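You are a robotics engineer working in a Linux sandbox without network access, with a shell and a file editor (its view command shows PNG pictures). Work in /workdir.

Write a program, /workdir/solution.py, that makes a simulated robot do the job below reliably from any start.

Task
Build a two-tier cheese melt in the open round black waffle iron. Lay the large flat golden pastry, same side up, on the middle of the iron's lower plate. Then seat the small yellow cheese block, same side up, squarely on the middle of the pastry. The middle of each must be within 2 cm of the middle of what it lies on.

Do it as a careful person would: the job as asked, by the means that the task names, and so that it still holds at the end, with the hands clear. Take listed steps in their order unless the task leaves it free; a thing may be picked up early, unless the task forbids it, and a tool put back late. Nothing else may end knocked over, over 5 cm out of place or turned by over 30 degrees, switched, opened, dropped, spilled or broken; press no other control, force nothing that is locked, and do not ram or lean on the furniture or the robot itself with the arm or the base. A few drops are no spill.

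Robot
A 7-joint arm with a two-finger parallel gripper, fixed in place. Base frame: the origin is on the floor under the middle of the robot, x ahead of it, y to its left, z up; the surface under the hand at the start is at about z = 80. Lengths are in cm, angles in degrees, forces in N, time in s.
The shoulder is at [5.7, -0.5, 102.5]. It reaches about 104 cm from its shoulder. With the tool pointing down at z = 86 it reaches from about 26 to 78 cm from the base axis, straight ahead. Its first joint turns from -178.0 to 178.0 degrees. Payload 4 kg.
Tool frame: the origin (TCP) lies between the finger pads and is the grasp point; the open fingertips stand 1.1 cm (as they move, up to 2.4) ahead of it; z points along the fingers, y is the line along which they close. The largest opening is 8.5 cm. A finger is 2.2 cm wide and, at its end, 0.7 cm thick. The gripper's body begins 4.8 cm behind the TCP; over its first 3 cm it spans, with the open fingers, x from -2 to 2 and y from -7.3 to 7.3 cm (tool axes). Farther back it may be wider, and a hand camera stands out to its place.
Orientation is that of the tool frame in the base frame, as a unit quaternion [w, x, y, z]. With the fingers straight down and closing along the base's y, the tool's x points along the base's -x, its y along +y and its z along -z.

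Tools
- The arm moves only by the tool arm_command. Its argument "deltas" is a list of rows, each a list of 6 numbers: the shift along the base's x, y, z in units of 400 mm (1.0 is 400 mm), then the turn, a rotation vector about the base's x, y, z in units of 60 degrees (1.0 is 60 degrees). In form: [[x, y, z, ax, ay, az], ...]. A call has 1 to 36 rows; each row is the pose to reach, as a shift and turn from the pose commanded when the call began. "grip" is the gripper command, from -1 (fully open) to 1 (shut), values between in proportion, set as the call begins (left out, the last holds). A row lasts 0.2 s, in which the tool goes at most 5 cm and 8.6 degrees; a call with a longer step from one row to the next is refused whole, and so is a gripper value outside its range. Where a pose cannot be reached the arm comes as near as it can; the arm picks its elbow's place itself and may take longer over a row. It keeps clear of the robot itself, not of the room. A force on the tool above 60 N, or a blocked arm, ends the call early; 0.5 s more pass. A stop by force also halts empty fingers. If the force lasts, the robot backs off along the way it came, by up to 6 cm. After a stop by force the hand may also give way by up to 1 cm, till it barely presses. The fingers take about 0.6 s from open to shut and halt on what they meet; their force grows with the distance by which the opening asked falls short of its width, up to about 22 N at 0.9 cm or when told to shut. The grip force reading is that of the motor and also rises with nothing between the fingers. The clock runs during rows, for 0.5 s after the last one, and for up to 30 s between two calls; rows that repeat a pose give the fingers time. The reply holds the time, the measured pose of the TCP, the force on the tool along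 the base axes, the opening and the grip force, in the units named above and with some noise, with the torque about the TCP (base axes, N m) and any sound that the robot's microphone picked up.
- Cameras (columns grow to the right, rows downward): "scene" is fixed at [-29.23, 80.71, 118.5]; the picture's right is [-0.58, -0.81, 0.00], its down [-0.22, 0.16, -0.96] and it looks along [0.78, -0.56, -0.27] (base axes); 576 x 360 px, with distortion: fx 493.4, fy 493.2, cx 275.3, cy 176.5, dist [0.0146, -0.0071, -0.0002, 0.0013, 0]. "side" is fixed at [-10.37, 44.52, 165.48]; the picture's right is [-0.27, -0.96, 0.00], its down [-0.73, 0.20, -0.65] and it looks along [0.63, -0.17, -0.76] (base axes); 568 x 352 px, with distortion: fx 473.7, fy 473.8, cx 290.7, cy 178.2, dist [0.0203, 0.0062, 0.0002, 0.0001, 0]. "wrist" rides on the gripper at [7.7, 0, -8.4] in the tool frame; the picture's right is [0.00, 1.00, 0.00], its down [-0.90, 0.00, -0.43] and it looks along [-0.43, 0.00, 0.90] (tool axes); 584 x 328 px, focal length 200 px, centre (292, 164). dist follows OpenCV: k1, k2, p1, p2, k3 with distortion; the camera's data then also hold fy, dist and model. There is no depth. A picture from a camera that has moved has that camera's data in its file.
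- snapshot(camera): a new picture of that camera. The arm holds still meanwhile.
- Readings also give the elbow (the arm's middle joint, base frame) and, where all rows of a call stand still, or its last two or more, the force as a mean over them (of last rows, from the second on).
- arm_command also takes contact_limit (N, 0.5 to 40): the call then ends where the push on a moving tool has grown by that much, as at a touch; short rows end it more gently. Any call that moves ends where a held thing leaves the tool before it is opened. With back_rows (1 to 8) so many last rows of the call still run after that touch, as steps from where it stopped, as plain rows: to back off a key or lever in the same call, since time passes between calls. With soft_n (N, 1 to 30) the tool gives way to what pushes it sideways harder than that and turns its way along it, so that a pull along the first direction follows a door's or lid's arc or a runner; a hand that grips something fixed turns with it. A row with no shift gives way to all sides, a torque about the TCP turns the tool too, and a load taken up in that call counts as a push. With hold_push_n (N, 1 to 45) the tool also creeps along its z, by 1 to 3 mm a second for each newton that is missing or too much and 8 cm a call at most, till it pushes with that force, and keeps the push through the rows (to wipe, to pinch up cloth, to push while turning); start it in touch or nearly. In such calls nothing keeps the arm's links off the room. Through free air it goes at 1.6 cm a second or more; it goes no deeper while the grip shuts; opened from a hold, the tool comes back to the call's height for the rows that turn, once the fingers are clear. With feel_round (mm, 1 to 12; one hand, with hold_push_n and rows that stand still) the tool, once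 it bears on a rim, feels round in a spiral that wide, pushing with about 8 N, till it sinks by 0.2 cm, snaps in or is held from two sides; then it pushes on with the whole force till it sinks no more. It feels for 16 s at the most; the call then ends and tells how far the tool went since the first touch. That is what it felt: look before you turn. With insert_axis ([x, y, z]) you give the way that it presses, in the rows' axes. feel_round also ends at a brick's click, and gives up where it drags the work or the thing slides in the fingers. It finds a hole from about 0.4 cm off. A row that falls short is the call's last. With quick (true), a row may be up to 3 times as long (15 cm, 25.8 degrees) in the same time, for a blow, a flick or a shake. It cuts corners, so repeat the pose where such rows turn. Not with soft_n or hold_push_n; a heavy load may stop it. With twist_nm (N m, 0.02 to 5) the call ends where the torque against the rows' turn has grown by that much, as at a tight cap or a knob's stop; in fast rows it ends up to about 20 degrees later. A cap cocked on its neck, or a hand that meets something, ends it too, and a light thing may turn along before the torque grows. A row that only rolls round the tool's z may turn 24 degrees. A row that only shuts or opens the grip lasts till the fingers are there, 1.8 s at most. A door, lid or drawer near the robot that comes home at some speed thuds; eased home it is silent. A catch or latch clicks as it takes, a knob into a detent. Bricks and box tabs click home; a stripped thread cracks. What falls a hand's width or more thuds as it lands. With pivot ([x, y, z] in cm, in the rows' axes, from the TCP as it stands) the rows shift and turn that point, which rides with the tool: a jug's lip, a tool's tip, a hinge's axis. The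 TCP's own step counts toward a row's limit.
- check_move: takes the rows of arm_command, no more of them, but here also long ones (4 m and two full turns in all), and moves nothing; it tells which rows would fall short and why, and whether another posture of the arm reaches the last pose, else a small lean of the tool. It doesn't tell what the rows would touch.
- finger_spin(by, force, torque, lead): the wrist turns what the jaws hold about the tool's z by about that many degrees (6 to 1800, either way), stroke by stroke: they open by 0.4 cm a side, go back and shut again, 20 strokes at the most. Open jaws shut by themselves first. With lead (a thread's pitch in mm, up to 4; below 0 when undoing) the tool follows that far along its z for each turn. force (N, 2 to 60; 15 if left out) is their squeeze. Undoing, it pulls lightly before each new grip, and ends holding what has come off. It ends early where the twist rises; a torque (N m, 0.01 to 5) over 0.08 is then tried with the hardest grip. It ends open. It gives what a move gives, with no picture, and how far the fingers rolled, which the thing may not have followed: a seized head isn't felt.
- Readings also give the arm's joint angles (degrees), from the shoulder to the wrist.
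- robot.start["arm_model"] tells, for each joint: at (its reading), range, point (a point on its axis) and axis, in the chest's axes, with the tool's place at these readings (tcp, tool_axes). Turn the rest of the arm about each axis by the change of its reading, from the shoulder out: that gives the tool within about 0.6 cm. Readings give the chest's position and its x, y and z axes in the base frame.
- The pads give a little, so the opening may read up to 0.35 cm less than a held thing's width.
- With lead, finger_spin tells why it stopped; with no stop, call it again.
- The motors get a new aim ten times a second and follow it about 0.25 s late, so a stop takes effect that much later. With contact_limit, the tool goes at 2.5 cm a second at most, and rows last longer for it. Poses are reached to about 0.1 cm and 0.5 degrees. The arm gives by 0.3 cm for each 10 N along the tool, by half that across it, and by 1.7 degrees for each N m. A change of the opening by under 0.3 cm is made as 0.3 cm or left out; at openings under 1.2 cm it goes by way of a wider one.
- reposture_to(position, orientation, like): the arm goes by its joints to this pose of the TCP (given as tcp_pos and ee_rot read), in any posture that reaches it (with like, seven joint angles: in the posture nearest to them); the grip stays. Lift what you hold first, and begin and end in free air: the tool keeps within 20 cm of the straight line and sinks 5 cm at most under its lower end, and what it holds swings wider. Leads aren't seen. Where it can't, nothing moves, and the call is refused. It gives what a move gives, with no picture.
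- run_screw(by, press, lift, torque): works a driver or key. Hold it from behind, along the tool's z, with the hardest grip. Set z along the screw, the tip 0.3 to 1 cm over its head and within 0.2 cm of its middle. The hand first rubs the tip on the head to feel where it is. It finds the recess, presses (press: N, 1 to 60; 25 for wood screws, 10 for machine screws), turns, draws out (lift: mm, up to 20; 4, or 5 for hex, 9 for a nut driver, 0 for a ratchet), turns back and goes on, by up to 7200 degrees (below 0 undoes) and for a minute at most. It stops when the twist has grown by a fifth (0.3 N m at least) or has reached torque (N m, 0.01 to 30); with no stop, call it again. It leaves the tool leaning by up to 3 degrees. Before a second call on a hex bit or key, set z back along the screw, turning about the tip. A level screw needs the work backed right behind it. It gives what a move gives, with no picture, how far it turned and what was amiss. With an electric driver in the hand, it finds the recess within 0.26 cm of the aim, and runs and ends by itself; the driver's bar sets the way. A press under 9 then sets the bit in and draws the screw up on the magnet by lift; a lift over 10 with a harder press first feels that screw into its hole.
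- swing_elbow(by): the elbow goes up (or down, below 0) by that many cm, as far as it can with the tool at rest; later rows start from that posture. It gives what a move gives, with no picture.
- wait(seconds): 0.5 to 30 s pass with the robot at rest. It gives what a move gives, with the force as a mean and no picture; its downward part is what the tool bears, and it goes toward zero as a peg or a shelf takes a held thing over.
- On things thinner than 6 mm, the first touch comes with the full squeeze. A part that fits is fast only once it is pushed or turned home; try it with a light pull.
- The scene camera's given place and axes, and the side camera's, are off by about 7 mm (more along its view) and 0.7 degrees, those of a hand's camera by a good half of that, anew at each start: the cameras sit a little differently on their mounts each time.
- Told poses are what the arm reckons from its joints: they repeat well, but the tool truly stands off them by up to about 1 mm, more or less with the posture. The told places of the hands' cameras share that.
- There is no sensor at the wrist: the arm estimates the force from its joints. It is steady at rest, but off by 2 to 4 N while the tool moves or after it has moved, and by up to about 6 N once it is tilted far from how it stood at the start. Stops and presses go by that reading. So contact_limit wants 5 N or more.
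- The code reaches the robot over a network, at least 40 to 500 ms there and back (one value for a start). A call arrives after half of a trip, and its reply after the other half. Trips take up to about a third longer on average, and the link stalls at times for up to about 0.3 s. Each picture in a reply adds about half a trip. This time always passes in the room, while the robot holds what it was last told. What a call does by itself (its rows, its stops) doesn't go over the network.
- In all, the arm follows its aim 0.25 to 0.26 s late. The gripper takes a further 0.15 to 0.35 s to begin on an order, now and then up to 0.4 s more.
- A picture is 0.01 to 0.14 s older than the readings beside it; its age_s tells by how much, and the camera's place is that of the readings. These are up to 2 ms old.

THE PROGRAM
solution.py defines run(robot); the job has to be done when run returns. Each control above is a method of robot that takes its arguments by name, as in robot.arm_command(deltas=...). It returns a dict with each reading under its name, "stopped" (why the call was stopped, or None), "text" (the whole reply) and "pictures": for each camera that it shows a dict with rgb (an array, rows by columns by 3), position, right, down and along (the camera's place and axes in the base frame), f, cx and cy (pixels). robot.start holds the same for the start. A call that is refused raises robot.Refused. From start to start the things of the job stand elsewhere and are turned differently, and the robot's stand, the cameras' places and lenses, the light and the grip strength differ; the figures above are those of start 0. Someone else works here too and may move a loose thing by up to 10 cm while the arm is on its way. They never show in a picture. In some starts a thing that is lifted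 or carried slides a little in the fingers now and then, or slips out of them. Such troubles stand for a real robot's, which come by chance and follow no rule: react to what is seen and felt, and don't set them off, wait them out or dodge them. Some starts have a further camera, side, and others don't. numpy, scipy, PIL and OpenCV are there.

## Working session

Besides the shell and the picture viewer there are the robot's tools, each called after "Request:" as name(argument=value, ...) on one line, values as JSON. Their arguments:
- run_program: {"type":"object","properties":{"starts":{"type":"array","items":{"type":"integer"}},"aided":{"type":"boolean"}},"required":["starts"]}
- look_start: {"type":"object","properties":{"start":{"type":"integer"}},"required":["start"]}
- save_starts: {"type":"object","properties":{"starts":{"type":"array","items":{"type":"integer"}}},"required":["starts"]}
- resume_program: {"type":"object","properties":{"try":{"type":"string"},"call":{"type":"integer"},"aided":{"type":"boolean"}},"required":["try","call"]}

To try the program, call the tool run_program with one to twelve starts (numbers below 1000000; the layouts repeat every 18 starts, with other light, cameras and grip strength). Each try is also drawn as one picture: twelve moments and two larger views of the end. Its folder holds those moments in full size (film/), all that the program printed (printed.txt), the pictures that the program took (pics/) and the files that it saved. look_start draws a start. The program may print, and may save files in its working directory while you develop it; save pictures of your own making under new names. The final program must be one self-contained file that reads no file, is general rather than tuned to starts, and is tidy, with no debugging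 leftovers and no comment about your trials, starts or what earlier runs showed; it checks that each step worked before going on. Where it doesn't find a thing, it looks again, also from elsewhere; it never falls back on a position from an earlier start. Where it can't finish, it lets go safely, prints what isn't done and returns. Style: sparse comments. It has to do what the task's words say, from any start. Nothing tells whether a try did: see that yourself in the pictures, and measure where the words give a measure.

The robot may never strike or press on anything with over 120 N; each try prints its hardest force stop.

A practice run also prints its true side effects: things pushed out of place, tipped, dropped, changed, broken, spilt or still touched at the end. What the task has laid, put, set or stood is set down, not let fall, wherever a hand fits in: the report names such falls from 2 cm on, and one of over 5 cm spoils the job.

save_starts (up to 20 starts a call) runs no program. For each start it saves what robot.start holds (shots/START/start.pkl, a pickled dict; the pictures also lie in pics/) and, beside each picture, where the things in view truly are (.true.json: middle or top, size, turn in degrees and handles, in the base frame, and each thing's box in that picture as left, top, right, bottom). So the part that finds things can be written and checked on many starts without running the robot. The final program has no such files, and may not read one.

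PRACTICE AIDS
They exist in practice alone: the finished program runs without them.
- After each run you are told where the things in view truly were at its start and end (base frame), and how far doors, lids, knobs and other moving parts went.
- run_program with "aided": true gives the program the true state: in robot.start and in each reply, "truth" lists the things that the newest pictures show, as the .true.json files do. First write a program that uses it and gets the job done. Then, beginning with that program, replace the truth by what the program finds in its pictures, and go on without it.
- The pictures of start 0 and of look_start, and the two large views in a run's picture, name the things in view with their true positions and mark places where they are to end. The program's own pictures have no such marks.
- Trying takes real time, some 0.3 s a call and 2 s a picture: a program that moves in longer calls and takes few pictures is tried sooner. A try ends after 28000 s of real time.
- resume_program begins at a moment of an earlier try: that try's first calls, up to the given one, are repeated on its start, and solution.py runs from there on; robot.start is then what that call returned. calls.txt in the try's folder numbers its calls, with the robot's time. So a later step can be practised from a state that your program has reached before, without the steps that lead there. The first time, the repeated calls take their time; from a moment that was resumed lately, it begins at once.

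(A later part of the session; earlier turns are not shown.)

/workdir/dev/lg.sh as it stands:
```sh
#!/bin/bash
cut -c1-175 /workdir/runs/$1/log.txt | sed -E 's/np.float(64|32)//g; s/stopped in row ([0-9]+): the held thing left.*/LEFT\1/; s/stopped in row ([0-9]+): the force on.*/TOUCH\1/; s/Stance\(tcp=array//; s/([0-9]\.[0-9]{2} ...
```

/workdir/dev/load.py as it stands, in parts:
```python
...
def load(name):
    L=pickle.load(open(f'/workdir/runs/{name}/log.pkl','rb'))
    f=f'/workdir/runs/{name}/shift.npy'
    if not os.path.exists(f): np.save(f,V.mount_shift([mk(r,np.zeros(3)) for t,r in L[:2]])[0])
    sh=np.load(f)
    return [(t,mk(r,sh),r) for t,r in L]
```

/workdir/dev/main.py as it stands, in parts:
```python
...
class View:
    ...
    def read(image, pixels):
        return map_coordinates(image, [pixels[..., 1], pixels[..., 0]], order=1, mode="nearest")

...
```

```bash
cd /workdir; echo == 333; dev/lg.sh 043_start333 | grep -v -e '  pic' -e refine_iron -e sees_goal | cut -c1-130
```

```text
== 333
travel 4.2 [32.92, 35.02, 115.94] F [-0.2, 0.6, 2.8] o 8.52 0.1 j7 124.8  
    mount_shift (array([0.01, 0.16, 0.26]), (0.96))
find_iron 7.7 [47.28, 26.1, 113.05] F [-0.2, 1.8, 1.2] o 8.52 0.2 j7 145.5  
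travel 9.0 [52.18, 26.22, 106.99] F [-0.1, 1.3, 0.1] o 8.52 0.1 j7 147.7  
    spot_pail [65.91 46.65 80.  ]
    spot pastry [36.69 72.02 81.1 ] yaw 88.9 tilt 0 fit 0.96
    spot cheese block [34.67 33.41 81.75] yaw 52.8 tilt 0 fit 0.97
    choose_grasp ([36.69, 71.83, 82.32]), yaw=(-91.07), lean=30)
travel 14.5 [36.76, 71.8, 93.41] F [-0.2, 0.2, 0.8] o 8.52 0.2 j7 38.2  
    spot pastry [36.75 72.59 81.1 ] yaw 89.9 tilt 0 fit 0.96
    choose_grasp ([36.75, 72.4 , 82.32]), yaw=(-90.08), lean=30)
grip 17.1 [36.71, 71.74, 93.3] F [1.7, 0.6, 1.8] o 8.52 0.1 j7 38.7  
descend 20.6 [36.8, 72.47, 87.3] F [-1.3, 0.3, 2.2] o 8.52 0.0 j7 41.8  
    spot pastry None
    choose_grasp ([36.75, 72.4 , 82.32]), yaw=(-90.08), lean=30)
travel 22.6 [36.78, 72.44, 93.4] F [0.7, 1.2, 0.8] o 8.52 0.1 j7 40.2  
    spot pastry [37.2  64.11 81.1 ] yaw 92.7 tilt 0 fit 0.93
    choose_grasp ([37.2 , 64.11, 82.02]), yaw=(-87.34), lean=0)
travel 24.9 [36.41, 62.37, 92.93] F [1.2, -1.7, 1.0] o 8.52 0.1 j7 31.2  
    spot pastry [37.21 64.03 81.1 ] yaw 92.8 tilt 0 fit 0.96
    choose_grasp ([37.21, 64.03, 82.02]), yaw=(-87.22), lean=0)
grip 26.9 [36.36, 62.37, 92.94] F [-0.6, -0.3, 1.0] o 8.52 0.0 j7 31.2  
descend 30.5 [37.05, 63.83, 87.11] F [2.1, 0.6, 1.4] o 8.52 0.0 j7 31.3  
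    spot pastry [37.24 64.03 81.1 ] yaw 93.1 tilt 0 fit 0.96
descend 34.0 [37.23, 64.03, 81.97] F [1.2, -0.5, 1.9] o 8.52 0.0 j7 32.0  
    spot pastry [37.29 64.11 81.1 ] yaw 93.0 tilt 0 fit 0.96
grip 36.5 [37.27, 64.07, 82.02] F [1.8, 1.8, 3.3] o 6.32 1.7 j7 32.0  
grip 37.9 [37.25, 64.03, 81.99] F [0.6, 0.7, 3.0] o 6.64 18.3 j7 32.1 LEFT3
grip 39.5 [37.24, 64.01, 81.93] F [-0.5, 1.3, 1.8] o 5.96 1.6 j7 32.2 LEFT3
steady_grip 40.7 [37.24, 64.01, 81.94] F [-0.5, 1.2, 2.4] o 5.92 1.3 j7 32.2  
steady_grip 42.0 [37.24, 64.01, 81.94] F [-0.5, 1.3, 2.5] o 5.92 1.5 j7 32.2  
carry 43.3 [37.27, 63.98, 83.38] F [1.5, 1.0, 0.7] o 5.92 1.1 j7 32.0  
    spot_held [37.23 64.   82.26] yaw -86.1 tilt 5 fit 0.97
    check_hold sag 0.66 off [-0.08 -0.04  0.28]
carry 45.0 [37.13, 63.81, 87.46] F [-0.3, 0.7, -1.3] o 5.92 1.2 j7 31.3  
    spot_held [37.11 63.79 86.37] yaw -86.1 tilt 5 fit 0.96
    check_hold sag 0.64 off [-0.11 -0.02  0.25]
carry 49.1 [41.45, 26.87, 87.54] F [0.1, 0.5, 0.7] o 5.92 1.4 j7 137.2  
    spot_held [41.26 26.87 86.32] yaw 0.3 tilt 4 fit 0.94
    check_hold sag 0.63 off [ 0.09 -0.    0.38]
carry 50.7 [44.35, 26.96, 89.76] F [1.4, -0.4, 1.6] o 5.92 1.3 j7 139.6  
    spot_held [44.22 26.88 88.5 ] yaw 0.5 tilt 3 fit 0.94
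    check_hold sag 0.56 off [ 0.03 -0.08  0.41]
carry 54.0 [58.46, 26.62, 89.69] F [-0.6, 0.0, -1.2] o 5.92 1.1 j7 149.1  
    spot_held [58.3  26.58 88.59] yaw 0.4 tilt 5 fit 0.93
    check_hold sag 0.60 off [ 0.07 -0.05  0.26]
carry 55.9 [63.65, 26.48, 89.66] F [0.3, 0.7, 0.5] o 5.92 1.2 j7 151.6  
    spot_held [63.46 26.49 88.55] yaw 0.4 tilt 4 fit 0.94
    check_hold sag 0.62 off [0.1  0.02 0.27]
set_down 57.5 [63.62, 26.49, 89.69] F [0.6, 2.6, 0.7] o 5.92 0.9 j7 151.5  
set_down 59.2 [63.54, 26.47, 87.35] F [0.4, 0.9, 1.2] o 5.92 1.0 j7 152.1  
set_down 61.8 [63.59, 26.49, 86.16] F [1.6, 0.3, 0.3] o 5.92 1.7 j7 151.9  
grip 64.3 [63.69, 26.44, 86.01] F [0.4, -1.4, 0.9] o 8.52 0.2 j7 151.9  
withdraw 66.3 [63.63, 26.47, 97.1] F [0.9, -0.7, 1.8] o 8.52 0.0 j7 152.2  
travel 67.3 [61.43, 26.51, 100.02] F [0.2, 1.2, 1.7] o 8.52 0.1 j7 151.5  
    spot pastry [63.34 26.39 85.2 ] yaw -0.4 tilt 0 fit 0.94
    choose_grasp ([34.67, 33.41, 82.5 ]), yaw=(-37.15), lean=0)
travel 71.1 [34.7, 33.46, 93.59] F [1.9, 0.3, 2.1] o 8.52 0.0 j7 93.0  
    spot cheese block [34.63 33.55 81.75] yaw 52.8 tilt 0 fit 0.98
    choose_grasp ([34.63, 33.55, 82.5 ]), yaw=(-37.18), lean=0)
grip 73.6 [34.71, 33.43, 93.59] F [2.0, 0.3, 2.3] o 7.0 0.0 j7 93.3  
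descend 77.2 [34.63, 33.51, 87.44] F [1.4, 0.3, 2.0] o 7.0 0.1 j7 92.4  
    spot cheese block [34.67 33.58 81.75] yaw 53.2 tilt 0 fit 0.96
descend 80.5 [34.65, 33.62, 82.51] F [-1.3, -1.7, 1.5] o 7.0 0.1 j7 93.4  
    spot cheese block [34.72 33.58 81.75] yaw 54.1 tilt 0 fit 0.95
grip 82.8 [34.65, 33.63, 82.54] F [-1.5, -1.5, 2.2] o 5.32 0.1 j7 93.4  
grip 84.6 [34.64, 33.62, 82.56] F [-1.9, -2.3, 2.9] o 4.92 42.9 j7 93.4  
steady_grip 85.9 [34.64, 33.62, 82.56] F [-1.9, -2.3, 3.0] o 4.92 43.1 j7 93.4  
steady_grip 87.2 [34.64, 33.62, 82.56] F [-1.8, -2.1, 2.9] o 4.92 42.8 j7 93.4  
carry 88.5 [34.7, 33.58, 84.03] F [0.9, 0.3, -0.1] o 4.92 43.0 j7 93.4  
    spot_held [34.74 33.5  83.12] yaw -37.1 tilt 3 fit 0.99
    check_hold sag 0.20 off [ 0.01 -0.04  0.1 ]
carry 90.1 [34.57, 33.61, 87.87] F [0.1, 1.5, -0.3] o 4.92 43.0 j7 92.8  
    spot_held [34.7  33.44 86.94] yaw -37.7 tilt 1 fit 0.98
    check_hold sag 0.15 off [-0.11 -0.05  0.12]
carry 92.6 [41.42, 26.93, 87.88] F [1.4, 2.2, 1.1] o 4.92 42.6 j7 136.6  
    spot_held [41.57 26.95 86.93] yaw -1.3 tilt 2 fit 0.99
    check_hold sag 0.25 off [-0.06  0.02  0.14]
carry 94.2 [44.37, 26.83, 91.13] F [0.0, 0.9, -0.1] o 4.92 42.4 j7 139.3  
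    spot_held [44.5  26.82 89.91] yaw -1.4 tilt 4 fit 0.97
    check_hold sag 0.57 off [-0.05 -0.01  0.41]
carry 96.7 [58.23, 26.44, 91.16] F [0.1, -0.6, 1.6] o 4.92 42.5 j7 148.9  
    spot_held [58.35 26.39 89.77] yaw -0.9 tilt 1 fit 0.97
    check_hold sag 0.62 off [-0.04 -0.05  0.58]
carry 98.4 [63.18, 26.48, 91.34] F [0.4, -0.6, 0.5] o 4.92 42.8 j7 151.1  
    spot_held [63.36 26.44 89.98] yaw -0.7 tilt 0 fit 0.98
    check_hold sag 0.54 off [-0.09 -0.04  0.55]
set_down 100.0 [63.26, 26.46, 91.4] F [1.3, 0.2, 0.4] o 4.92 42.8 j7 151.4  
set_down 101.4 [63.12, 26.42, 90.32] F [-0.4, 0.4, 0.6] o 4.92 43.0 j7 151.2  
set_down 104.1 [63.18, 26.48, 89.17] F [-1.8, -1.0, 2.7] o 4.92 42.7 j7 151.1  
grip 105.9 [63.14, 26.43, 89.1] F [1.2, 1.8, 3.2] o 7.0 0.1 j7 151.1  
withdraw 107.9 [63.11, 26.46, 100.0] F [0.9, 0.0, 1.7] o 7.0 0.0 j7 152.0  
travel 108.8 [61.42, 26.47, 100.07] F [-1.0, 2.1, 2.3] o 7.0 0.1 j7 149.9  
    spot pastry [63.33 26.35 85.2 ] yaw 179.2 tilt 0 fit 0.93
    spot cheese block [63.2  26.36 87.95] yaw -90.9 tilt 0 fit 0.96
grip 111.3 [61.44, 26.47, 100.09] F [-0.4, 2.3, 2.6] o 8.52 0.0 j7 149.9  
travel 112.7 [51.34, 26.72, 106.01] F [1.5, -1.2, 2.7] o 8.52 0.0 j7 145.0  
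```

```bash
cd /workdir; echo == 331; dev/lg.sh 043_start331 | grep -v -e '  pic' -e refine_iron -e sees_goal -e check_hold | cut -c1-130 | sed -n '36,100p'; python3 - <<'EOF'
import pickle
L=pickle.load(open('runs/043_start331/log.pkl','rb'))
for t,r in L[14:]: print(t,r['time'],r['tcp_pos'],r['joint angles'],r['elbow'])
EOF
```

```text
== 331
carry 48.0 [39.27, 21.64, 91.28] F [-1.6, -1.3, -1.4] o 5.91 3.0 j7 145.3  
    spot_held [39.24 21.6  89.47] yaw 2.3 tilt 14 fit 0.93
carry 50.5 [53.29, 21.65, 91.17] F [-1.1, -0.5, 0.1] o 5.91 3.2 j7 154.1  
    spot_held [53.2  21.63 89.53] yaw 1.9 tilt 16 fit 0.92
carry 52.3 [58.45, 21.46, 91.18] F [-2.4, -0.2, -0.7] o 5.91 2.9 j7 156.9  
    spot_held [58.36 21.44 89.47] yaw 2.0 tilt 16 fit 0.93
set_down 53.7 [58.59, 21.53, 91.17] F [-3.2, -0.5, -0.6] o 5.91 3.7 j7 156.6  
set_down 56.1 [58.49, 21.64, 87.66] F [-0.3, -0.8, 1.1] o 5.91 3.3 j7 156.1  
set_down 58.6 [58.45, 21.6, 86.34] F [-0.2, -0.8, 3.6] o 5.96 4.9 j7 156.1 LEFT10
grip 60.4 [58.45, 21.59, 86.33] F [0.2, -0.6, 1.5] o 8.51 0.0 j7 156.1  
withdraw 62.3 [58.49, 21.57, 97.39] F [-0.7, 0.6, -0.5] o 8.51 0.1 j7 155.8  
travel 63.2 [56.38, 21.59, 100.05] F [0.8, -0.4, 0.6] o 8.51 0.1 j7 154.9  
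    spot pastry [58.33 21.58 85.2 ] yaw 1.9 tilt 0 fit 0.97
    choose_grasp ([26.03, 25.76, 82.5 ]), yaw=(42.29), lean=0)
travel 67.1 [26.01, 25.73, 93.45] F [1.0, -0.6, 0.9] o 8.51 0.1 j7 164.6  
    spot cheese block [25.97 25.75 81.75] yaw 42.8 tilt 0 fit 0.98
    choose_grasp ([25.97, 25.75, 82.5 ]), yaw=(42.79), lean=0)
grip 69.4 [26.06, 25.71, 93.48] F [1.1, -0.7, 0.8] o 7.04 0.1 j7 164.6  
descend 72.7 [25.95, 25.78, 87.52] F [-0.8, -0.5, 2.0] o 7.04 0.1 j7 161.9  
    spot cheese block [25.2  19.34 81.75] yaw -134.2 tilt 0 fit 0.98
    choose_grasp ([25.91, 18.66, 82.63]), yaw=(-44.23), lean=46)
travel 77.2 [25.97, 18.61, 93.68] F [1.0, 1.3, -0.8] o 7.04 0.1 j7 151.5  
    spot cheese block [25.3  19.27 81.75] yaw -133.7 tilt 0 fit 0.98
    choose_grasp ([26.24, 18.38, 82.5 ]), yaw=(-43.67), lean=54)
travel 78.9 [26.2, 18.46, 93.46] F [1.0, 0.0, -0.5] o 7.04 0.0 j7 157.0  
    spot cheese block [25.24 19.36 81.75] yaw -134.0 tilt 0 fit 0.96
    choose_grasp ([26.17, 18.47, 82.5 ]), yaw=(-43.99), lean=54)
grip 80.7 [26.2, 18.45, 93.44] F [0.9, 0.0, -0.5] o 7.04 0.0 j7 156.9  
descend 84.1 [26.16, 18.48, 87.54] F [1.1, 0.3, 0.4] o 7.04 0.0 j7 162.4  
    spot cheese block [25.22 19.38 81.75] yaw -133.8 tilt 0 fit 0.93
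descend 87.5 [26.15, 18.42, 82.48] F [1.3, -0.9, 0.6] o 7.04 0.1 j7 161.2  
    spot cheese block [25.26 19.34 81.75] yaw -132.6 tilt 0 fit 0.78
grip 89.6 [26.13, 18.41, 82.48] F [1.3, -0.9, 0.6] o 5.31 0.1 j7 161.2  
grip 91.6 [26.15, 18.41, 82.51] F [1.7, -1.1, 1.6] o 4.92 37.1 j7 161.2  
steady_grip 92.9 [26.15, 18.41, 82.51] F [1.7, -1.0, 1.5] o 4.92 36.9 j7 161.2  
steady_grip 94.1 [26.15, 18.41, 82.51] F [1.6, -1.1, 1.8] o 4.92 36.9 j7 161.2  
carry 95.2 [26.13, 18.42, 83.96] F [2.4, -0.3, -4.2] o 4.92 36.9 j7 159.1  
    spot_held [24.73 19.78 82.67] yaw -42.9 tilt 30 fit 0.98
carry 96.8 [26.1, 18.42, 84.95] F [2.2, 0.3, -3.7] o 4.92 36.7 j7 158.3  
    spot_held [25.07 19.44 83.65] yaw -43.3 tilt 12 fit 0.97
carry 98.5 [26.24, 18.39, 88.39] F [2.1, -0.1, -2.3] o 4.92 37.3 j7 155.7  
    spot_held [25.15 19.4  86.88] yaw -43.9 tilt 4 fit 0.94
carry 101.2 [30.03, 19.57, 88.39] F [-1.6, 0.2, -2.2] o 4.92 36.7 j7 175.2  REACH
    spot_held [30.05 20.87 87.27] yaw -93.0 tilt 5 fit 0.96
carry 102.6 [30.09, 19.54, 88.35] F [-0.9, 0.5, -2.4] o 4.92 36.9 j7 175.5  REACH
    spot_held [30.13 20.72 87.45] yaw -95.1 tilt 3 fit 0.91
carry 104.1 [30.2, 19.5, 88.34] F [-1.9, 0.9, -2.2] o 4.92 36.8 j7 175.4  REACH
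    spot_held [30.26 20.87 87.24] yaw -93.8 tilt 5 fit 0.92
carry 105.4 [30.3, 19.56, 88.31] F [-1.6, 1.3, -2.5] o 4.92 36.9 j7 175.5  REACH
    spot_held [30.39 20.81 87.34] yaw -92.5 tilt 4 fit 0.94
carry 106.9 [30.4, 19.56, 88.28] F [-1.8, 1.1, -2.4] o 4.92 36.3 j7 175.3  REACH
    spot_held [30.53 20.98 87.14] yaw -94.5 tilt 9 fit 0.94
carry 108.3 [30.4, 19.54, 88.64] F [-1.3, 1.9, -3.2] o 4.92 37.0 j7 174.1  
    spot_held [30.49 20.94 87.53] yaw -94.5 tilt 6 fit 0.93
carry 110.9 [26.14, 18.32, 88.48] F [2.9, -0.8, -2.7] o 4.92 36.9 j7 154.6  
    spot_held [25.16 19.23 87.24] yaw -43.9 tilt 1 fit 0.89
set_down 112.2 [26.14, 18.47, 88.5] F [2.3, -1.4, -2.5] o 4.92 36.7 j7 154.7  
set_down 114.8 [26.11, 18.44, 84.03] F [1.7, -0.5, -0.3] o 4.92 36.6 j7 157.8  
set_down 117.4 [26.21, 18.42, 82.73] F [1.5, -0.7, -0.8] o 4.92 36.9 j7 159.0  
grip 119.2 [26.21, 18.41, 82.73] F [2.3, -0.9, -0.6] o 7.04 0.1 j7 159.6  
grip 120.9 [26.21, 18.41, 82.73] F [2.3, -0.8, -0.4] o 8.51 0.0 j7 159.6  
travel 124.9 [46.39, 21.61, 106.05] F [-1.5, 0.3, -0.5] o 8.51 0.0 j7 145.5  
inspect 63.2 [56.38, 21.59, 100.05] [20.6, 34.9, -4.8, 66.2, 2.9, 79.0, 154.9] [28.69, 7.9, 137.0]
aim 67.1 [26.01, 25.73, 93.45] [33.6, 12.1, -21.4, 116.7, 5.4, 52.1, 164.6] [13.51, 4.31, 143.7]
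descend 72.7 [25.95, 25.78, 87.52] [37.5, 18.6, -17.9, 122.4, 8.4, 40.3, 161.9] [16.79, 7.6, 142.4]
aim 77.2 [25.97, 18.61, 93.68] [2.8, 24.8, -2.6, 119.4, -33.8, 72.6, 151.5] [23.6, 0.3, 140.69]
aim 78.9 [26.2, 18.46, 93.46] [0.4, 31.5, -1.5, 117.0, -35.5, 78.0, 157.0] [28.03, -0.4, 138.4]
descend 84.1 [26.16, 18.48, 87.54] [-0.2, 39.7, -2.5, 118.8, -36.7, 69.5, 162.4] [32.8, -0.59, 134.9]
descend 87.5 [26.15, 18.42, 82.48] [-8.2, 48.1, -13.4, 119.1, -32.8, 58.3, 161.2] [36.8, -5.01, 130.7]
check_hold 95.2 [26.13, 18.42, 83.96] [-8.0, 45.9, -13.4, 119.0, -32.4, 60.4, 159.1] [35.7, -4.8, 131.9]
check_hold 96.8 [26.1, 18.42, 84.95] [-8.2, 44.4, -13.6, 119.0, -32.3, 61.7, 158.3] [35.0, -4.7, 132.59]
check_hold 98.5 [26.24, 18.39, 88.39] [-9.1, 39.6, -14.5, 118.6, -31.9, 66.3, 155.7] [32.2, -4.79, 135.01]
check_hold 101.2 [30.03, 19.57, 88.39] [-23.0, 33.4, -12.7, 144.9, -76.3, 47.6, 175.2] [27.0, -9.51, 137.7]
check_hold 102.6 [30.09, 19.54, 88.35] [-23.2, 33.5, -12.7, 145.1, -76.8, 47.6, 175.5] [26.99, -9.6, 137.59]
check_hold 104.1 [30.2, 19.5, 88.34] [-23.2, 33.6, -12.7, 144.9, -76.7, 47.6, 175.4] [27.08, -9.59, 137.6]
check_hold 105.4 [30.3, 19.56, 88.31] [-24.4, 33.8, -14.6, 145.1, -77.6, 46.4, 175.5] [27.01, -10.09, 137.48]
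check_hold 106.9 [30.4, 19.56, 88.28] [-24.4, 33.9, -14.6, 144.9, -77.4, 46.5, 175.3] [27.01, -10.09, 137.48]
check_hold 108.3 [30.4, 19.54, 88.64] [-24.4, 33.0, -14.6, 144.8, -76.7, 46.8, 174.1] [26.49, -9.92, 137.89]
check_hold 110.9 [26.14, 18.32, 88.48] [-9.7, 39.7, -15.4, 118.5, -31.3, 66.3, 154.6] [32.22, -5.09, 135.01]
```

```bash
cd /workdir; dev/lg.sh 043_start1044 1 62 | grep -v -e '  pic' -e refine_iron -e sees_goal -e check_hold | cut -c1-120; cat > dev/gripstats.py <<'EOF'
import glob,re,sys
for f in sorted(glob.glob('/workdir/runs/0*/log.txt')):
    if int(f.split('/')[-2][:3])<int(sys.argv[1]): continue
    L=[l for l in open(f) if re.match(r'[a-z_]+ \d',l)]
    rows=[(l.split()[0],*map(float,re.search(r' o ([\d.]+) ([\d.]+)',l).groups()),'L' if 'left' in l else '', re.search(r'F \[(.*?)\]',l).group(1).split(', ')) for l in L]
    out=[];cheese=None
    for i,r in enumerate(rows):
        if r[0]=='grip' and rows[i-1][0]=='descend':
            seq=[]
            for q in rows[i:]:
                if q[0] not in('grip','steady_grip'): break
                seq.append(q)
            if rows[i-1][1]>8: out.append(' '.join(f'{q[1]:.2f}/{q[2]:.1f}{q[3]}' for q in seq))
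            else: cheese=seq[-1][2]
    print(f.split('/')[-2].replace('start',''),cheese,' || '.join(out))
EOF
python3 dev/gripstats.py 29
```

```text
untwist 4.2 [43.67, 8.35, 110.49] F [-0.7, -0.2, -0.2] o 8.51 0.1 j7 -75.6  
untwist 8.4 [40.52, 16.37, 112.05] F [-0.5, -1.0, -1.4] o 8.51 0.1 j7 -7.8  
untwist 12.6 [36.96, 24.3, 113.96] F [-0.2, -1.1, -1.2] o 8.51 0.1 j7 61.3  
untwist 16.8 [32.98, 32.01, 116.01] F [0.0, 0.2, -1.1] o 8.51 0.1 j7 130.0  
travel 17.5 [33.0, 35.05, 116.01] F [-0.2, 1.2, -1.8] o 8.51 0.1 j7 127.1  
    mount_shift (array([-0.04, -0.53, -0.08]), (0.97))
find_iron 21.1 [41.94, 25.08, 113.0] F [-0.5, 0.6, -1.5] o 8.51 0.0 j7 149.8  
travel 22.8 [46.93, 25.2, 107.04] F [-0.5, 1.3, -1.0] o 8.51 0.0 j7 153.2  
    spot_pail [60.89 46.87 80.  ]
    spot pastry [42.27 62.43 81.1 ] yaw 88.3 tilt 0 fit 0.98
    spot cheese block [34.61 22.52 81.75] yaw 176.7 tilt 0 fit 0.96
    choose_grasp ([42.26, 62.25, 82.32]), yaw=(-91.70), lean=30)
travel 28.6 [42.25, 62.29, 93.34] F [-1.1, -0.1, -1.3] o 8.51 0.0 j7 54.8  
    spot pastry [42.9  62.72 81.1 ] yaw 89.9 tilt 0 fit 0.96
    choose_grasp ([42.9 , 62.53, 82.32]), yaw=(-90.11), lean=30)
grip 30.6 [42.23, 62.29, 93.27] F [-1.0, 0.1, -0.8] o 8.51 0.1 j7 54.9  
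descend 33.8 [42.9, 62.52, 87.3] F [-1.7, 1.0, -1.2] o 8.51 0.1 j7 61.7  
    spot pastry [45.83 56.79 81.1 ] yaw 85.1 tilt 0 fit 0.91
    choose_grasp ([45.83, 56.79, 82.02]), yaw=(-94.90), lean=0)
travel 36.9 [45.78, 56.77, 92.96] F [-0.6, -0.5, 0.1] o 8.51 0.0 j7 34.3  
    spot pastry [46.72 54.89 81.1 ] yaw 85.8 tilt 0 fit 0.97
    choose_grasp ([46.72, 54.89, 82.02]), yaw=(-94.24), lean=0)
grip 38.3 [45.78, 56.78, 92.99] F [-0.8, -0.5, 0.1] o 8.51 0.0 j7 34.3  
descend 41.6 [46.77, 54.9, 87.02] F [-0.6, -0.3, 0.3] o 8.51 0.2 j7 40.1  
    spot pastry [46.75 54.83 81.1 ] yaw 85.8 tilt 0 fit 0.97
descend 44.3 [46.78, 54.84, 82.05] F [-0.7, 0.9, 0.8] o 8.51 0.0 j7 40.2  
    spot pastry [46.75 54.86 81.1 ] yaw 85.7 tilt 0 fit 0.96
grip 46.0 [46.8, 54.84, 82.07] F [-0.6, 1.4, 1.0] o 6.56 1.4 j7 40.2  
grip 47.8 [46.82, 54.82, 82.14] F [-0.5, 0.8, 1.4] o 6.16 2.8 j7 40.2  
grip 49.1 [46.83, 54.82, 82.12] F [-0.6, 0.8, 2.1] o 6.0 3.7 j7 40.2  
steady_grip 50.2 [46.83, 54.82, 82.12] F [-0.6, 0.8, 2.1] o 6.0 3.7 j7 40.2  
steady_grip 51.2 [46.83, 54.82, 82.12] F [-0.7, 0.8, 2.1] o 6.0 3.9 j7 40.2  
carry 52.2 [46.74, 54.84, 83.6] F [-2.0, 0.5, -1.7] o 5.95 3.0 j7 39.9  
    spot_held [46.67 54.79 82.37] yaw -94.9 tilt 1 fit 0.95
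carry 53.3 [46.86, 54.8, 87.28] F [-0.8, 0.0, -2.0] o 5.95 2.7 j7 39.0  
    spot_held [46.75 54.72 85.93] yaw -95.2 tilt 2 fit 0.96
carry 54.8 [35.71, 54.72, 87.63] F [0.5, -0.2, -1.5] o 5.95 2.8 j7 35.1  
    spot_held [35.58 54.71 86.42] yaw -94.8 tilt 1 fit 0.96
carry 58.3 [35.96, 26.19, 87.36] F [-0.5, 1.6, -1.1] o 5.95 3.3 j7 139.5  
    spot_held [35.45 25.59 87.29] yaw 3.3 tilt 10 fit 0.96
carry 59.5 [39.01, 26.2, 89.71] F [-0.8, -0.1, -1.6] o 5.95 2.6 j7 141.6  
    spot_held [39.03 26.27 88.47] yaw 1.6 tilt 3 fit 0.81
carry 61.4 [53.12, 26.31, 89.73] F [-0.6, -0.2, -2.5] o 5.95 3.1 j7 152.2  
029_248 21.1 6.56/0.7 6.29/2.0 6.09/1.5L 5.61/14.2 5.98/1.7 5.98/2.0 5.98/1.8
029_28 21.8 6.60/0.9L 7.19/0.1L 5.95/1.4L 5.95/1.9 5.95/0.9
029_37 22.7 6.55/1.1 6.22/2.6 6.22/1.7L 5.92/3.0 5.96/3.5 5.96/3.9
029_39 31.7 6.55/0.9 6.25/2.8 5.96/3.7 5.96/3.2 5.96/3.5
029_42 0.1 6.57/1.3 6.24/2.5 6.04/3.5 6.04/3.6 6.04/3.4 || 6.57/0.9 6.24/2.5 6.04/3.7 6.04/4.0 6.04/3.7
029_45 43.5 6.56/1.3 6.32/1.1L 5.84/2.5 5.84/2.9 5.84/3.2
030_300 20.0 6.55/1.2 6.12/3.2 6.00/3.5 6.00/3.9 6.00/3.7
030_301 24.3 6.54/0.5 6.16/2.9 6.05/3.3 6.05/3.5 6.05/4.1
030_302 33.6 6.55/1.2 6.19/2.6 6.01/3.5 6.01/3.8 6.01/3.7
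030_303 38.9 6.56/1.3 6.36/1.5L 6.56/18.9L 5.98/3.1 5.98/3.6 5.98/3.4
030_304 30.1 6.56/1.2 7.16/2.0L 5.91/4.2 5.91/4.1 5.91/3.9
030_305 29.4 6.60/1.5 6.16/2.4 6.00/4.1 6.00/3.7 6.00/3.5 || 6.60/1.0 6.16/2.2 6.00/3.7 6.00/3.8 6.00/3.7
030_306 23.0 6.55/1.3 6.29/2.3 6.03/3.4 6.03/3.0 6.03/3.9
030_307 21.7 6.40/2.0 6.20/3.2 6.00/2.4L 6.00/2.5 6.00/3.0
030_308 43.0 6.55/1.1 6.12/3.1 5.95/3.7 5.95/4.9 5.95/4.4
031_300 20.3 6.60/1.5 6.28/5.1L 5.95/3.1L 5.95/3.4 5.95/3.2
031_309 35.1 6.56/0.7 6.24/6.0L 6.00/1.6L 6.00/2.0 6.00/2.1
031_310 26.5 6.56/1.0 6.16/3.0 6.27/9.1L 6.01/2.4 6.01/2.7 6.01/2.2
031_311 37.5 6.57/1.2 6.24/3.1 5.95/3.6 5.95/4.0 5.95/3.9
031_312 28.1 6.55/1.4 6.23/2.6 6.01/3.4 6.01/4.1 6.01/4.1 || 6.55/0.9 6.26/2.5 6.01/3.5 6.01/3.7 6.01/3.4
031_313 27.8 6.57/1.2 6.16/2.4 6.01/4.0 6.01/3.7 6.01/4.7
031_314 39.9 6.55/1.3 6.24/2.7 6.01/3.8 6.01/3.8 6.01/3.6
032_300 None 
033_300 20.1 
034_315 39.5 6.55/1.1 6.23/2.9 6.05/3.1 6.05/3.7 6.05/3.6
034_316 34.0 6.56/1.1 6.15/2.6 5.98/4.0 5.98/3.6 5.98/4.5
034_317 37.4 6.56/1.2 6.16/2.9 5.96/4.2 5.96/4.1 5.96/3.9
034_318 19.0 6.54/2.2 6.26/1.9 6.05/2.9 6.05/3.2 6.05/3.4
034_319 35.4 6.56/1.5 6.16/2.8 6.00/4.2 6.00/4.1 6.00/3.7
034_320 21.6 6.56/1.4 6.20/2.4 5.83/16.8 6.01/1.8 6.01/1.5 6.01/1.4
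034_321 30.3 6.57/1.4 6.24/1.7 6.01/3.9 6.01/4.8 6.01/3.7
034_322 None 
034_323 32.0 6.55/0.9 6.24/2.4 5.95/4.5 5.95/3.9 5.95/4.5
034_324 28.2 6.57/0.8 6.24/2.4 6.01/4.0 6.01/4.4 6.01/4.0
034_325 30.2 6.56/1.0 6.16/3.5 6.00/1.7L 6.00/1.8 6.00/1.8
034_326 31.5 6.55/1.7 6.25/2.3 5.99/3.6 5.99/3.6 5.99/3.8
035_238 29.5 6.56/1.5 6.16/2.2 6.00/3.9 6.00/4.2 6.00/4.0
035_252 39.7 6.56/1.4 6.24/2.1 5.96/3.8 5.96/3.8 5.96/4.8
035_322 None 
035_35 33.9 6.55/1.2 6.25/2.8 5.96/3.6 5.96/4.2 5.96/4.2
036_205 26.4 6.55/1.0 6.16/2.4 5.90/3.4L 5.87/2.5 5.87/2.1
036_252 40.1 6.56/0.6 6.20/1.9 6.00/3.7 6.00/3.9 6.00/3.5
036_322 31.2 6.56/1.1 6.24/2.0 6.05/3.6 6.05/2.7 6.05/3.4
037_300 20.1 
043_1010 39.7 6.56/1.2 6.16/2.8 5.96/3.8 5.96/4.5 5.96/3.8
043_1030 21.7 6.60/1.6 6.20/1.9 6.00/3.2 6.00/3.3 6.00/3.3
043_1044 34.2 6.56/1.4 6.16/2.8 6.00/3.7 6.00/3.7 6.00/3.9
043_1070 38.7 6.55/0.7 6.12/2.3 5.98/3.8 5.98/4.2 5.98/4.0
043_1096 42.5 6.55/1.6 6.12/2.5 5.97/3.9 5.97/3.9 5.97/4.3
043_327 22.5 6.60/1.0 6.76/9.4L 6.08/6.0L 5.92/3.1 5.96/2.8 5.96/2.4
043_328 25.1 6.54/1.4 6.12/2.7 5.98/3.8 5.98/4.3 5.98/3.0
043_329 34.4 6.57/1.5 6.16/3.1 5.95/4.5 5.95/3.4 5.95/3.8
043_330 35.9 6.57/1.1 6.20/2.5 6.01/3.4 6.01/3.4 6.01/3.2
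043_331 36.9 6.55/1.0 6.23/2.2 5.96/3.4 5.96/3.3 5.96/3.5
043_332 40.2 6.56/1.5 6.24/2.8 5.97/4.0 5.97/4.3 5.97/4.1
043_333 42.8 6.32/1.7 6.64/18.3L 5.96/1.6L 5.92/1.3 5.92/1.5
```

```bash
cd /workdir; ls -t dev | head -60 | tr '\n' ' '; echo; cat > dev/gripcorr.py <<'EOF'
import glob,re,pickle,numpy as np
rows=[]
for f in sorted(glob.glob('/workdir/runs/0*/log.txt')):
    if int(f.split('/')[-2][:3])<29: continue
    A=open(f).read().split('\n'); lean=None; L=[]
    for l in A:
        m=re.search(r'lean=(\d+)',l)
        if m: lean=int(m.group(1))
        if re.match(r'[a-z_]+ \d',l):
            L.append(dict(who=l.split()[0],t=float(l.split()[1]),p=np.array(eval(re.search(r'\[.*?\]',l).group(0))),F=np.array(eval(re.search(r'F (\[.*?\])',l).group(1))),o=float(re.search(r' o ([\d.]+)',l).group(1)),g=float(re.search(r' o [\d.]+ ([\d.]+)',l).group(1)),left='left' in l,lean=lean))
    for i,r in enumerate(L):
        if r['who']=='grip' and L[i-1]['who']=='descend' and L[i-1]['o']>8:
            s=L[i:i+3]; bad=any(q['left'] or q['g']>6 for q in s)
            rows.append((bad,r['lean'],f.split('/')[-2].replace('start',''),L[i-1]['p'][2],[q['p'][2] for q in s],[round(q['F'][2]-L[i-1]['F'][2],1) for q in s],[round(b['t']-a['t'],1) for a,b in zip(L[i-1:],s)],[q['o'] for q in s]))
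for r in sorted(rows,key=lambda r:(r[0],r[1])): print(int(r[0]),r[1],r[2],r[3],*[' '.join(f'{x:.2f}' if k in(0,3) else f'{x:.1f}' for x in v)+' |' for k,v in enumerate(r[4:])])
EOF
python3 dev/gripcorr.py; python3 - <<'EOF'
import pickle
L=pickle.load(open('/workdir/runs/043_start333/log.pkl','rb'))
print([ (i,t,r['time']) for i,(t,r) in enumerate(L)][:12])
EOF
sed -n 14,26p runs/043_start333/calls.txt
```

```text
gripstats.py main.py ev_twist2.py exp_twist.py main_v4.py ev_twist.py ev_hue2.py ev_held2.py ev_stack.py main_x.py ev_all.py wrap.py main_v3.py exp_bright.py ev_starts.py ev_heldc.py ev_held.py main_v2.py exp_slip.py exp_look.py exp_grip.py load.py lg.sh ev_plan.py ev_pail.py main_v1.py ev_col.py ev_food.py ev_hand.py ev_hue.py i.txt ev_iron.py vis.py a.png geo.py data.py rect.py ch.py collect2.py collect1.py b.png cal.py showlog.py q.py tr.py f.png e.png d.png c.png mont.py 
0 0 029_39 81.97 82.06 82.09 82.06 | 0.8 0.9 2.0 | 2.3 1.8 1.8 | 6.55 6.25 5.96 |
0 0 030_308 82.01 82.01 82.04 82.01 | 0.7 0.0 1.1 | 3.0 1.5 1.7 | 6.55 6.12 5.95 |
0 0 031_311 81.95 82.00 82.03 82.08 | 0.5 -0.1 0.9 | 2.1 1.7 1.6 | 6.57 6.24 5.95 |
0 0 031_313 82.03 82.09 82.14 82.13 | 1.0 1.5 2.8 | 1.9 1.6 1.5 | 6.57 6.16 6.01 |
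0 0 031_314 82.0 82.07 82.11 82.14 | 1.1 1.7 2.6 | 2.2 1.7 1.7 | 6.55 6.24 6.01 |
0 0 034_315 82.0 82.05 82.05 82.04 | 1.2 1.6 2.6 | 1.5 1.6 1.6 | 6.55 6.23 6.05 |
0 0 034_317 82.0 82.08 82.09 82.06 | -0.2 1.0 1.3 | 2.4 1.6 1.6 | 6.56 6.16 5.96 |
0 0 034_321 82.01 82.05 82.06 82.05 | 0.8 0.8 2.3 | 1.9 1.7 1.5 | 6.57 6.24 6.01 |
0 0 034_326 82.03 82.13 82.18 82.17 | 0.6 1.1 2.4 | 1.7 1.5 1.6 | 6.55 6.25 5.99 |
0 0 035_238 81.98 82.02 82.07 82.10 | 0.9 0.9 0.9 | 1.8 1.6 1.6 | 6.56 6.16 6.00 |
0 0 036_322 82.0 82.11 82.15 82.14 | 0.4 0.7 1.8 | 1.9 1.4 1.6 | 6.56 6.24 6.05 |
0 0 043_1010 81.91 82.09 82.05 82.08 | 1.1 1.9 1.1 | 1.6 1.6 1.5 | 6.56 6.16 5.96 |
0 0 043_1030 82.02 82.05 82.07 82.05 | 0.8 1.4 2.2 | 1.7 2.3 1.3 | 6.60 6.20 6.00 |
0 0 043_1044 82.05 82.07 82.14 82.12 | 0.2 0.6 1.3 | 1.7 1.8 1.3 | 6.56 6.16 6.00 |
0 0 043_1070 82.06 82.07 82.12 82.14 | -0.4 0.2 1.2 | 2.0 1.5 1.6 | 6.55 6.12 5.98 |
0 0 043_1096 82.01 82.09 82.13 82.12 | 0.2 0.6 0.0 | 1.8 1.6 1.6 | 6.55 6.12 5.97 |
0 0 043_328 82.04 82.15 82.19 82.15 | 0.9 1.9 2.3 | 2.6 1.9 1.8 | 6.54 6.12 5.98 |
0 0 043_329 82.01 82.04 82.08 82.07 | 0.4 0.9 2.5 | 1.7 1.5 1.6 | 6.57 6.16 5.95 |
0 0 043_331 82.02 82.06 82.11 82.14 | 0.1 0.0 0.0 | 2.2 1.7 1.8 | 6.55 6.23 5.96 |
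0 0 043_332 81.99 82.07 82.10 82.10 | 1.0 1.2 2.8 | 2.6 1.7 1.9 | 6.56 6.24 5.97 |
0 30 029_42 82.34 82.36 82.27 82.28 | 1.2 1.5 0.3 | 2.7 1.6 1.7 | 6.57 6.24 6.04 |
0 30 029_42 82.27 82.37 82.38 82.38 | 1.4 -0.3 1.3 | 2.0 1.4 1.5 | 6.57 6.24 6.04 |
0 30 030_301 82.34 82.40 82.43 82.43 | 0.5 0.3 1.7 | 1.7 1.6 1.4 | 6.54 6.16 6.05 |
0 30 030_302 82.3 82.31 82.32 82.31 | 0.3 0.1 1.4 | 2.9 1.7 1.8 | 6.55 6.19 6.01 |
0 30 030_305 82.3 82.33 82.34 82.35 | 0.8 0.0 1.2 | 3.2 1.9 1.7 | 6.60 6.16 6.00 |
0 30 030_305 82.29 82.34 82.37 82.37 | 0.6 0.4 1.6 | 2.7 1.7 1.7 | 6.60 6.16 6.00 |
0 30 030_306 82.42 82.45 82.47 82.47 | 0.4 0.3 2.0 | 2.2 1.6 1.7 | 6.55 6.29 6.03 |
0 30 031_312 82.34 82.40 82.41 82.41 | 0.1 0.2 1.8 | 2.7 2.0 1.9 | 6.55 6.23 6.01 |
0 30 031_312 82.36 82.40 82.42 82.43 | 1.3 1.6 3.0 | 2.6 1.8 1.9 | 6.55 6.26 6.01 |
0 30 034_316 82.28 82.35 82.41 82.41 | 0.1 0.1 0.6 | 1.5 1.5 1.4 | 6.56 6.15 5.98 |
0 30 034_318 82.32 82.37 82.41 82.39 | 0.3 0.3 1.4 | 1.7 1.3 1.6 | 6.54 6.26 6.05 |
0 30 034_319 82.27 82.40 82.44 82.42 | 1.3 2.6 2.7 | 2.2 1.5 1.5 | 6.56 6.16 6.00 |
0 30 034_323 82.35 82.39 82.41 82.41 | 0.6 0.4 2.2 | 1.7 1.6 1.6 | 6.55 6.24 5.95 |
0 30 034_324 82.33 82.37 82.42 82.41 | 1.1 1.2 2.3 | 1.8 1.5 1.4 | 6.57 6.24 6.01 |
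0 30 035_252 82.36 82.38 82.40 82.44 | -0.7 -0.4 -1.4 | 1.7 1.6 1.4 | 6.56 6.24 5.96 |
0 30 035_35 82.37 82.42 82.42 82.41 | 0.1 0.8 2.3 | 1.8 1.5 1.4 | 6.55 6.25 5.96 |
0 30 036_252 82.34 82.39 82.43 82.45 | -0.4 0.4 0.2 | 1.8 1.5 1.6 | 6.56 6.20 6.00 |
0 30 043_330 82.28 82.34 82.38 82.42 | 0.2 0.6 0.4 | 1.5 1.6 1.5 | 6.57 6.20 6.01 |
0 46 030_300 82.17 82.27 82.35 82.32 | 0.2 1.8 2.0 | 2.4 1.8 1.5 | 6.55 6.12 6.00 |
1 0 029_28 82.07 82.03 82.01 81.92 | -1.1 -0.7 -1.9 | 2.9 1.7 1.7 | 6.60 7.19 5.95 |
1 0 030_303 81.98 82.06 81.94 81.95 | 1.8 0.7 0.0 | 2.1 2.0 1.4 | 6.56 6.36 6.56 |
1 0 030_304 82.01 82.10 82.06 82.11 | 0.6 -0.5 1.5 | 2.6 1.7 1.8 | 6.56 7.16 5.91 |
1 0 031_309 81.96 82.04 81.96 81.91 | 0.8 0.9 0.4 | 2.5 2.0 2.1 | 6.56 6.24 6.00 |
1 0 031_310 81.96 82.08 82.10 82.10 | -0.9 -0.5 -0.8 | 2.0 1.7 1.8 | 6.56 6.16 6.27 |
1 0 036_205 82.01 82.12 82.08 82.05 | 0.6 2.1 -0.6 | 2.7 1.8 2.2 | 6.55 6.16 5.90 |
1 0 043_327 82.03 82.10 82.01 82.00 | 1.2 0.0 0.2 | 1.7 1.4 1.6 | 6.60 6.76 6.08 |
1 0 043_333 81.97 82.02 81.99 81.93 | 1.4 1.1 -0.1 | 2.5 1.4 1.6 | 6.32 6.64 5.96 |
1 30 029_248 82.29 82.39 82.34 82.27 | 0.6 0.2 -0.9 | 2.0 1.7 2.3 | 6.56 6.29 6.09 |
1 30 029_37 82.34 82.37 82.34 82.29 | 0.2 1.0 -1.6 | 2.2 1.5 2.3 | 6.55 6.22 6.22 |
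1 30 029_45 82.29 82.43 82.32 82.38 | 0.4 -0.3 2.2 | 2.8 2.2 1.9 | 6.56 6.32 5.84 |
1 30 030_307 82.28 82.39 82.36 82.28 | 0.5 1.3 -0.7 | 1.9 1.3 2.0 | 6.40 6.20 6.00 |
1 30 031_300 82.25 82.23 82.21 82.28 | -1.1 -1.4 -0.1 | 3.1 2.0 1.1 | 6.60 6.28 5.95 |
1 30 034_320 82.31 82.39 82.43 82.44 | 0.8 0.6 -0.8 | 1.8 1.5 3.2 | 6.56 6.20 5.83 |
1 30 034_325 82.34 82.38 82.45 82.24 | 1.0 1.1 -1.0 | 2.3 1.6 1.9 | 6.56 6.16 6.00 |
[(0, 'start', 0.0), (1, 'overviews', 4.2), (2, 'find_iron', 9.0), (3, 'aim', 14.5), (4, 'descend', 20.6), (5, 'aim', 22.6), (6, 'aim', 24.9), (7, 'descend', 30.5), (8, 'descend', 34.0), (9, 'check_hold', 43.3), (10, 'check_hold', 45.0), (11, 'check_hold', 49.1)]
14 25.3 s snapshot
15 26.9 s arm_command
16 30.5 s arm_command
17 30.9 s snapshot
18 34.0 s arm_command
19 34.3 s snapshot
20 36.5 s arm_command
21 37.9 s arm_command
22 39.5 s arm_command
23 40.7 s wait
24 42.0 s wait
25 43.3 s arm_command
26 43.5 s snapshot
```

```bash
cd /workdir; cat dev/exp_grip.py; ls -d runs/0[12]* | tr '\n' ' '; grep -l broken runs/*/* 2>/dev/null | head; ls runs/043_start333; sed -n 20,22p runs/043_start333/calls.txt; grep -n "left" runs/043_start333/log.txt | cut -c1-260
```

```text
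def run(robot):
    a=Arm(robot)
    def s(): r=a.reply; return f"{r['opening']:.2f}/{r['grasp_force']:.1f}/z{r['contact_force'][2]:.0f}{'L' if r['stopped'] else ''}"
    ims=[]
    def pic():
        r=robot.snapshot(camera='wrist'); t=[t for t in r['truth'] if 'pastry' in t['name']][0]
        ims.append(r['pictures']['wrist']['rgb'][100:,170:420])
        return f"{t['centre']} y{t['yaw']} t{t['tilt']} {t['foot_top_z']}"
    print(pic())
    for ask in (6.5,6.05):
        a.grip(ask); print(ask,s(),pic())
    for _ in range(9): a.rest(); print(s(),pic())
    cv2.imwrite('m.png',cv2.resize(np.vstack([np.hstack(ims[k:k+4]) for k in (0,4,8)])[...,::-1],None,fx=1.6,fy=1.6))
runs/010_start10 runs/010_start16 runs/010_start2 runs/010_start22 runs/010_start28 runs/010_start7 runs/011_start28 runs/012_start10 runs/012_start28 runs/012_start37 runs/012_start39 runs/012_start42 runs/012_start45 runs/012_start48 runs/012_start53 runs/013_start28 runs/014_start28 runs/015_start45 runs/016_start45 runs/017_start2 runs/018_start10 runs/019_start28 runs/020_start37 runs/021_start45 runs/022_start45 runs/023_start45 runs/028_start248 runs/029_start248 runs/029_start28 runs/029_start37 runs/029_start39 runs/029_start42 runs/029_start45 calls.txt
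film
film.png
log.pkl
log.txt
pics
printed.txt
solution.py
20 36.5 s arm_command
21 37.9 s arm_command
22 39.5 s arm_command
37:grip 37.9 [37.25, 64.03, 81.99] F [0.6, 0.7, 3.0] o 6.64 18.3 j7 32.1 stopped in row 3: the held thing left the tool; the commande 
38:grip 39.5 [37.24, 64.01, 81.93] F [-0.5, 1.3, 1.8] o 5.96 1.6 j7 32.2 stopped in row 3: the held thing left the tool; the commande 
```

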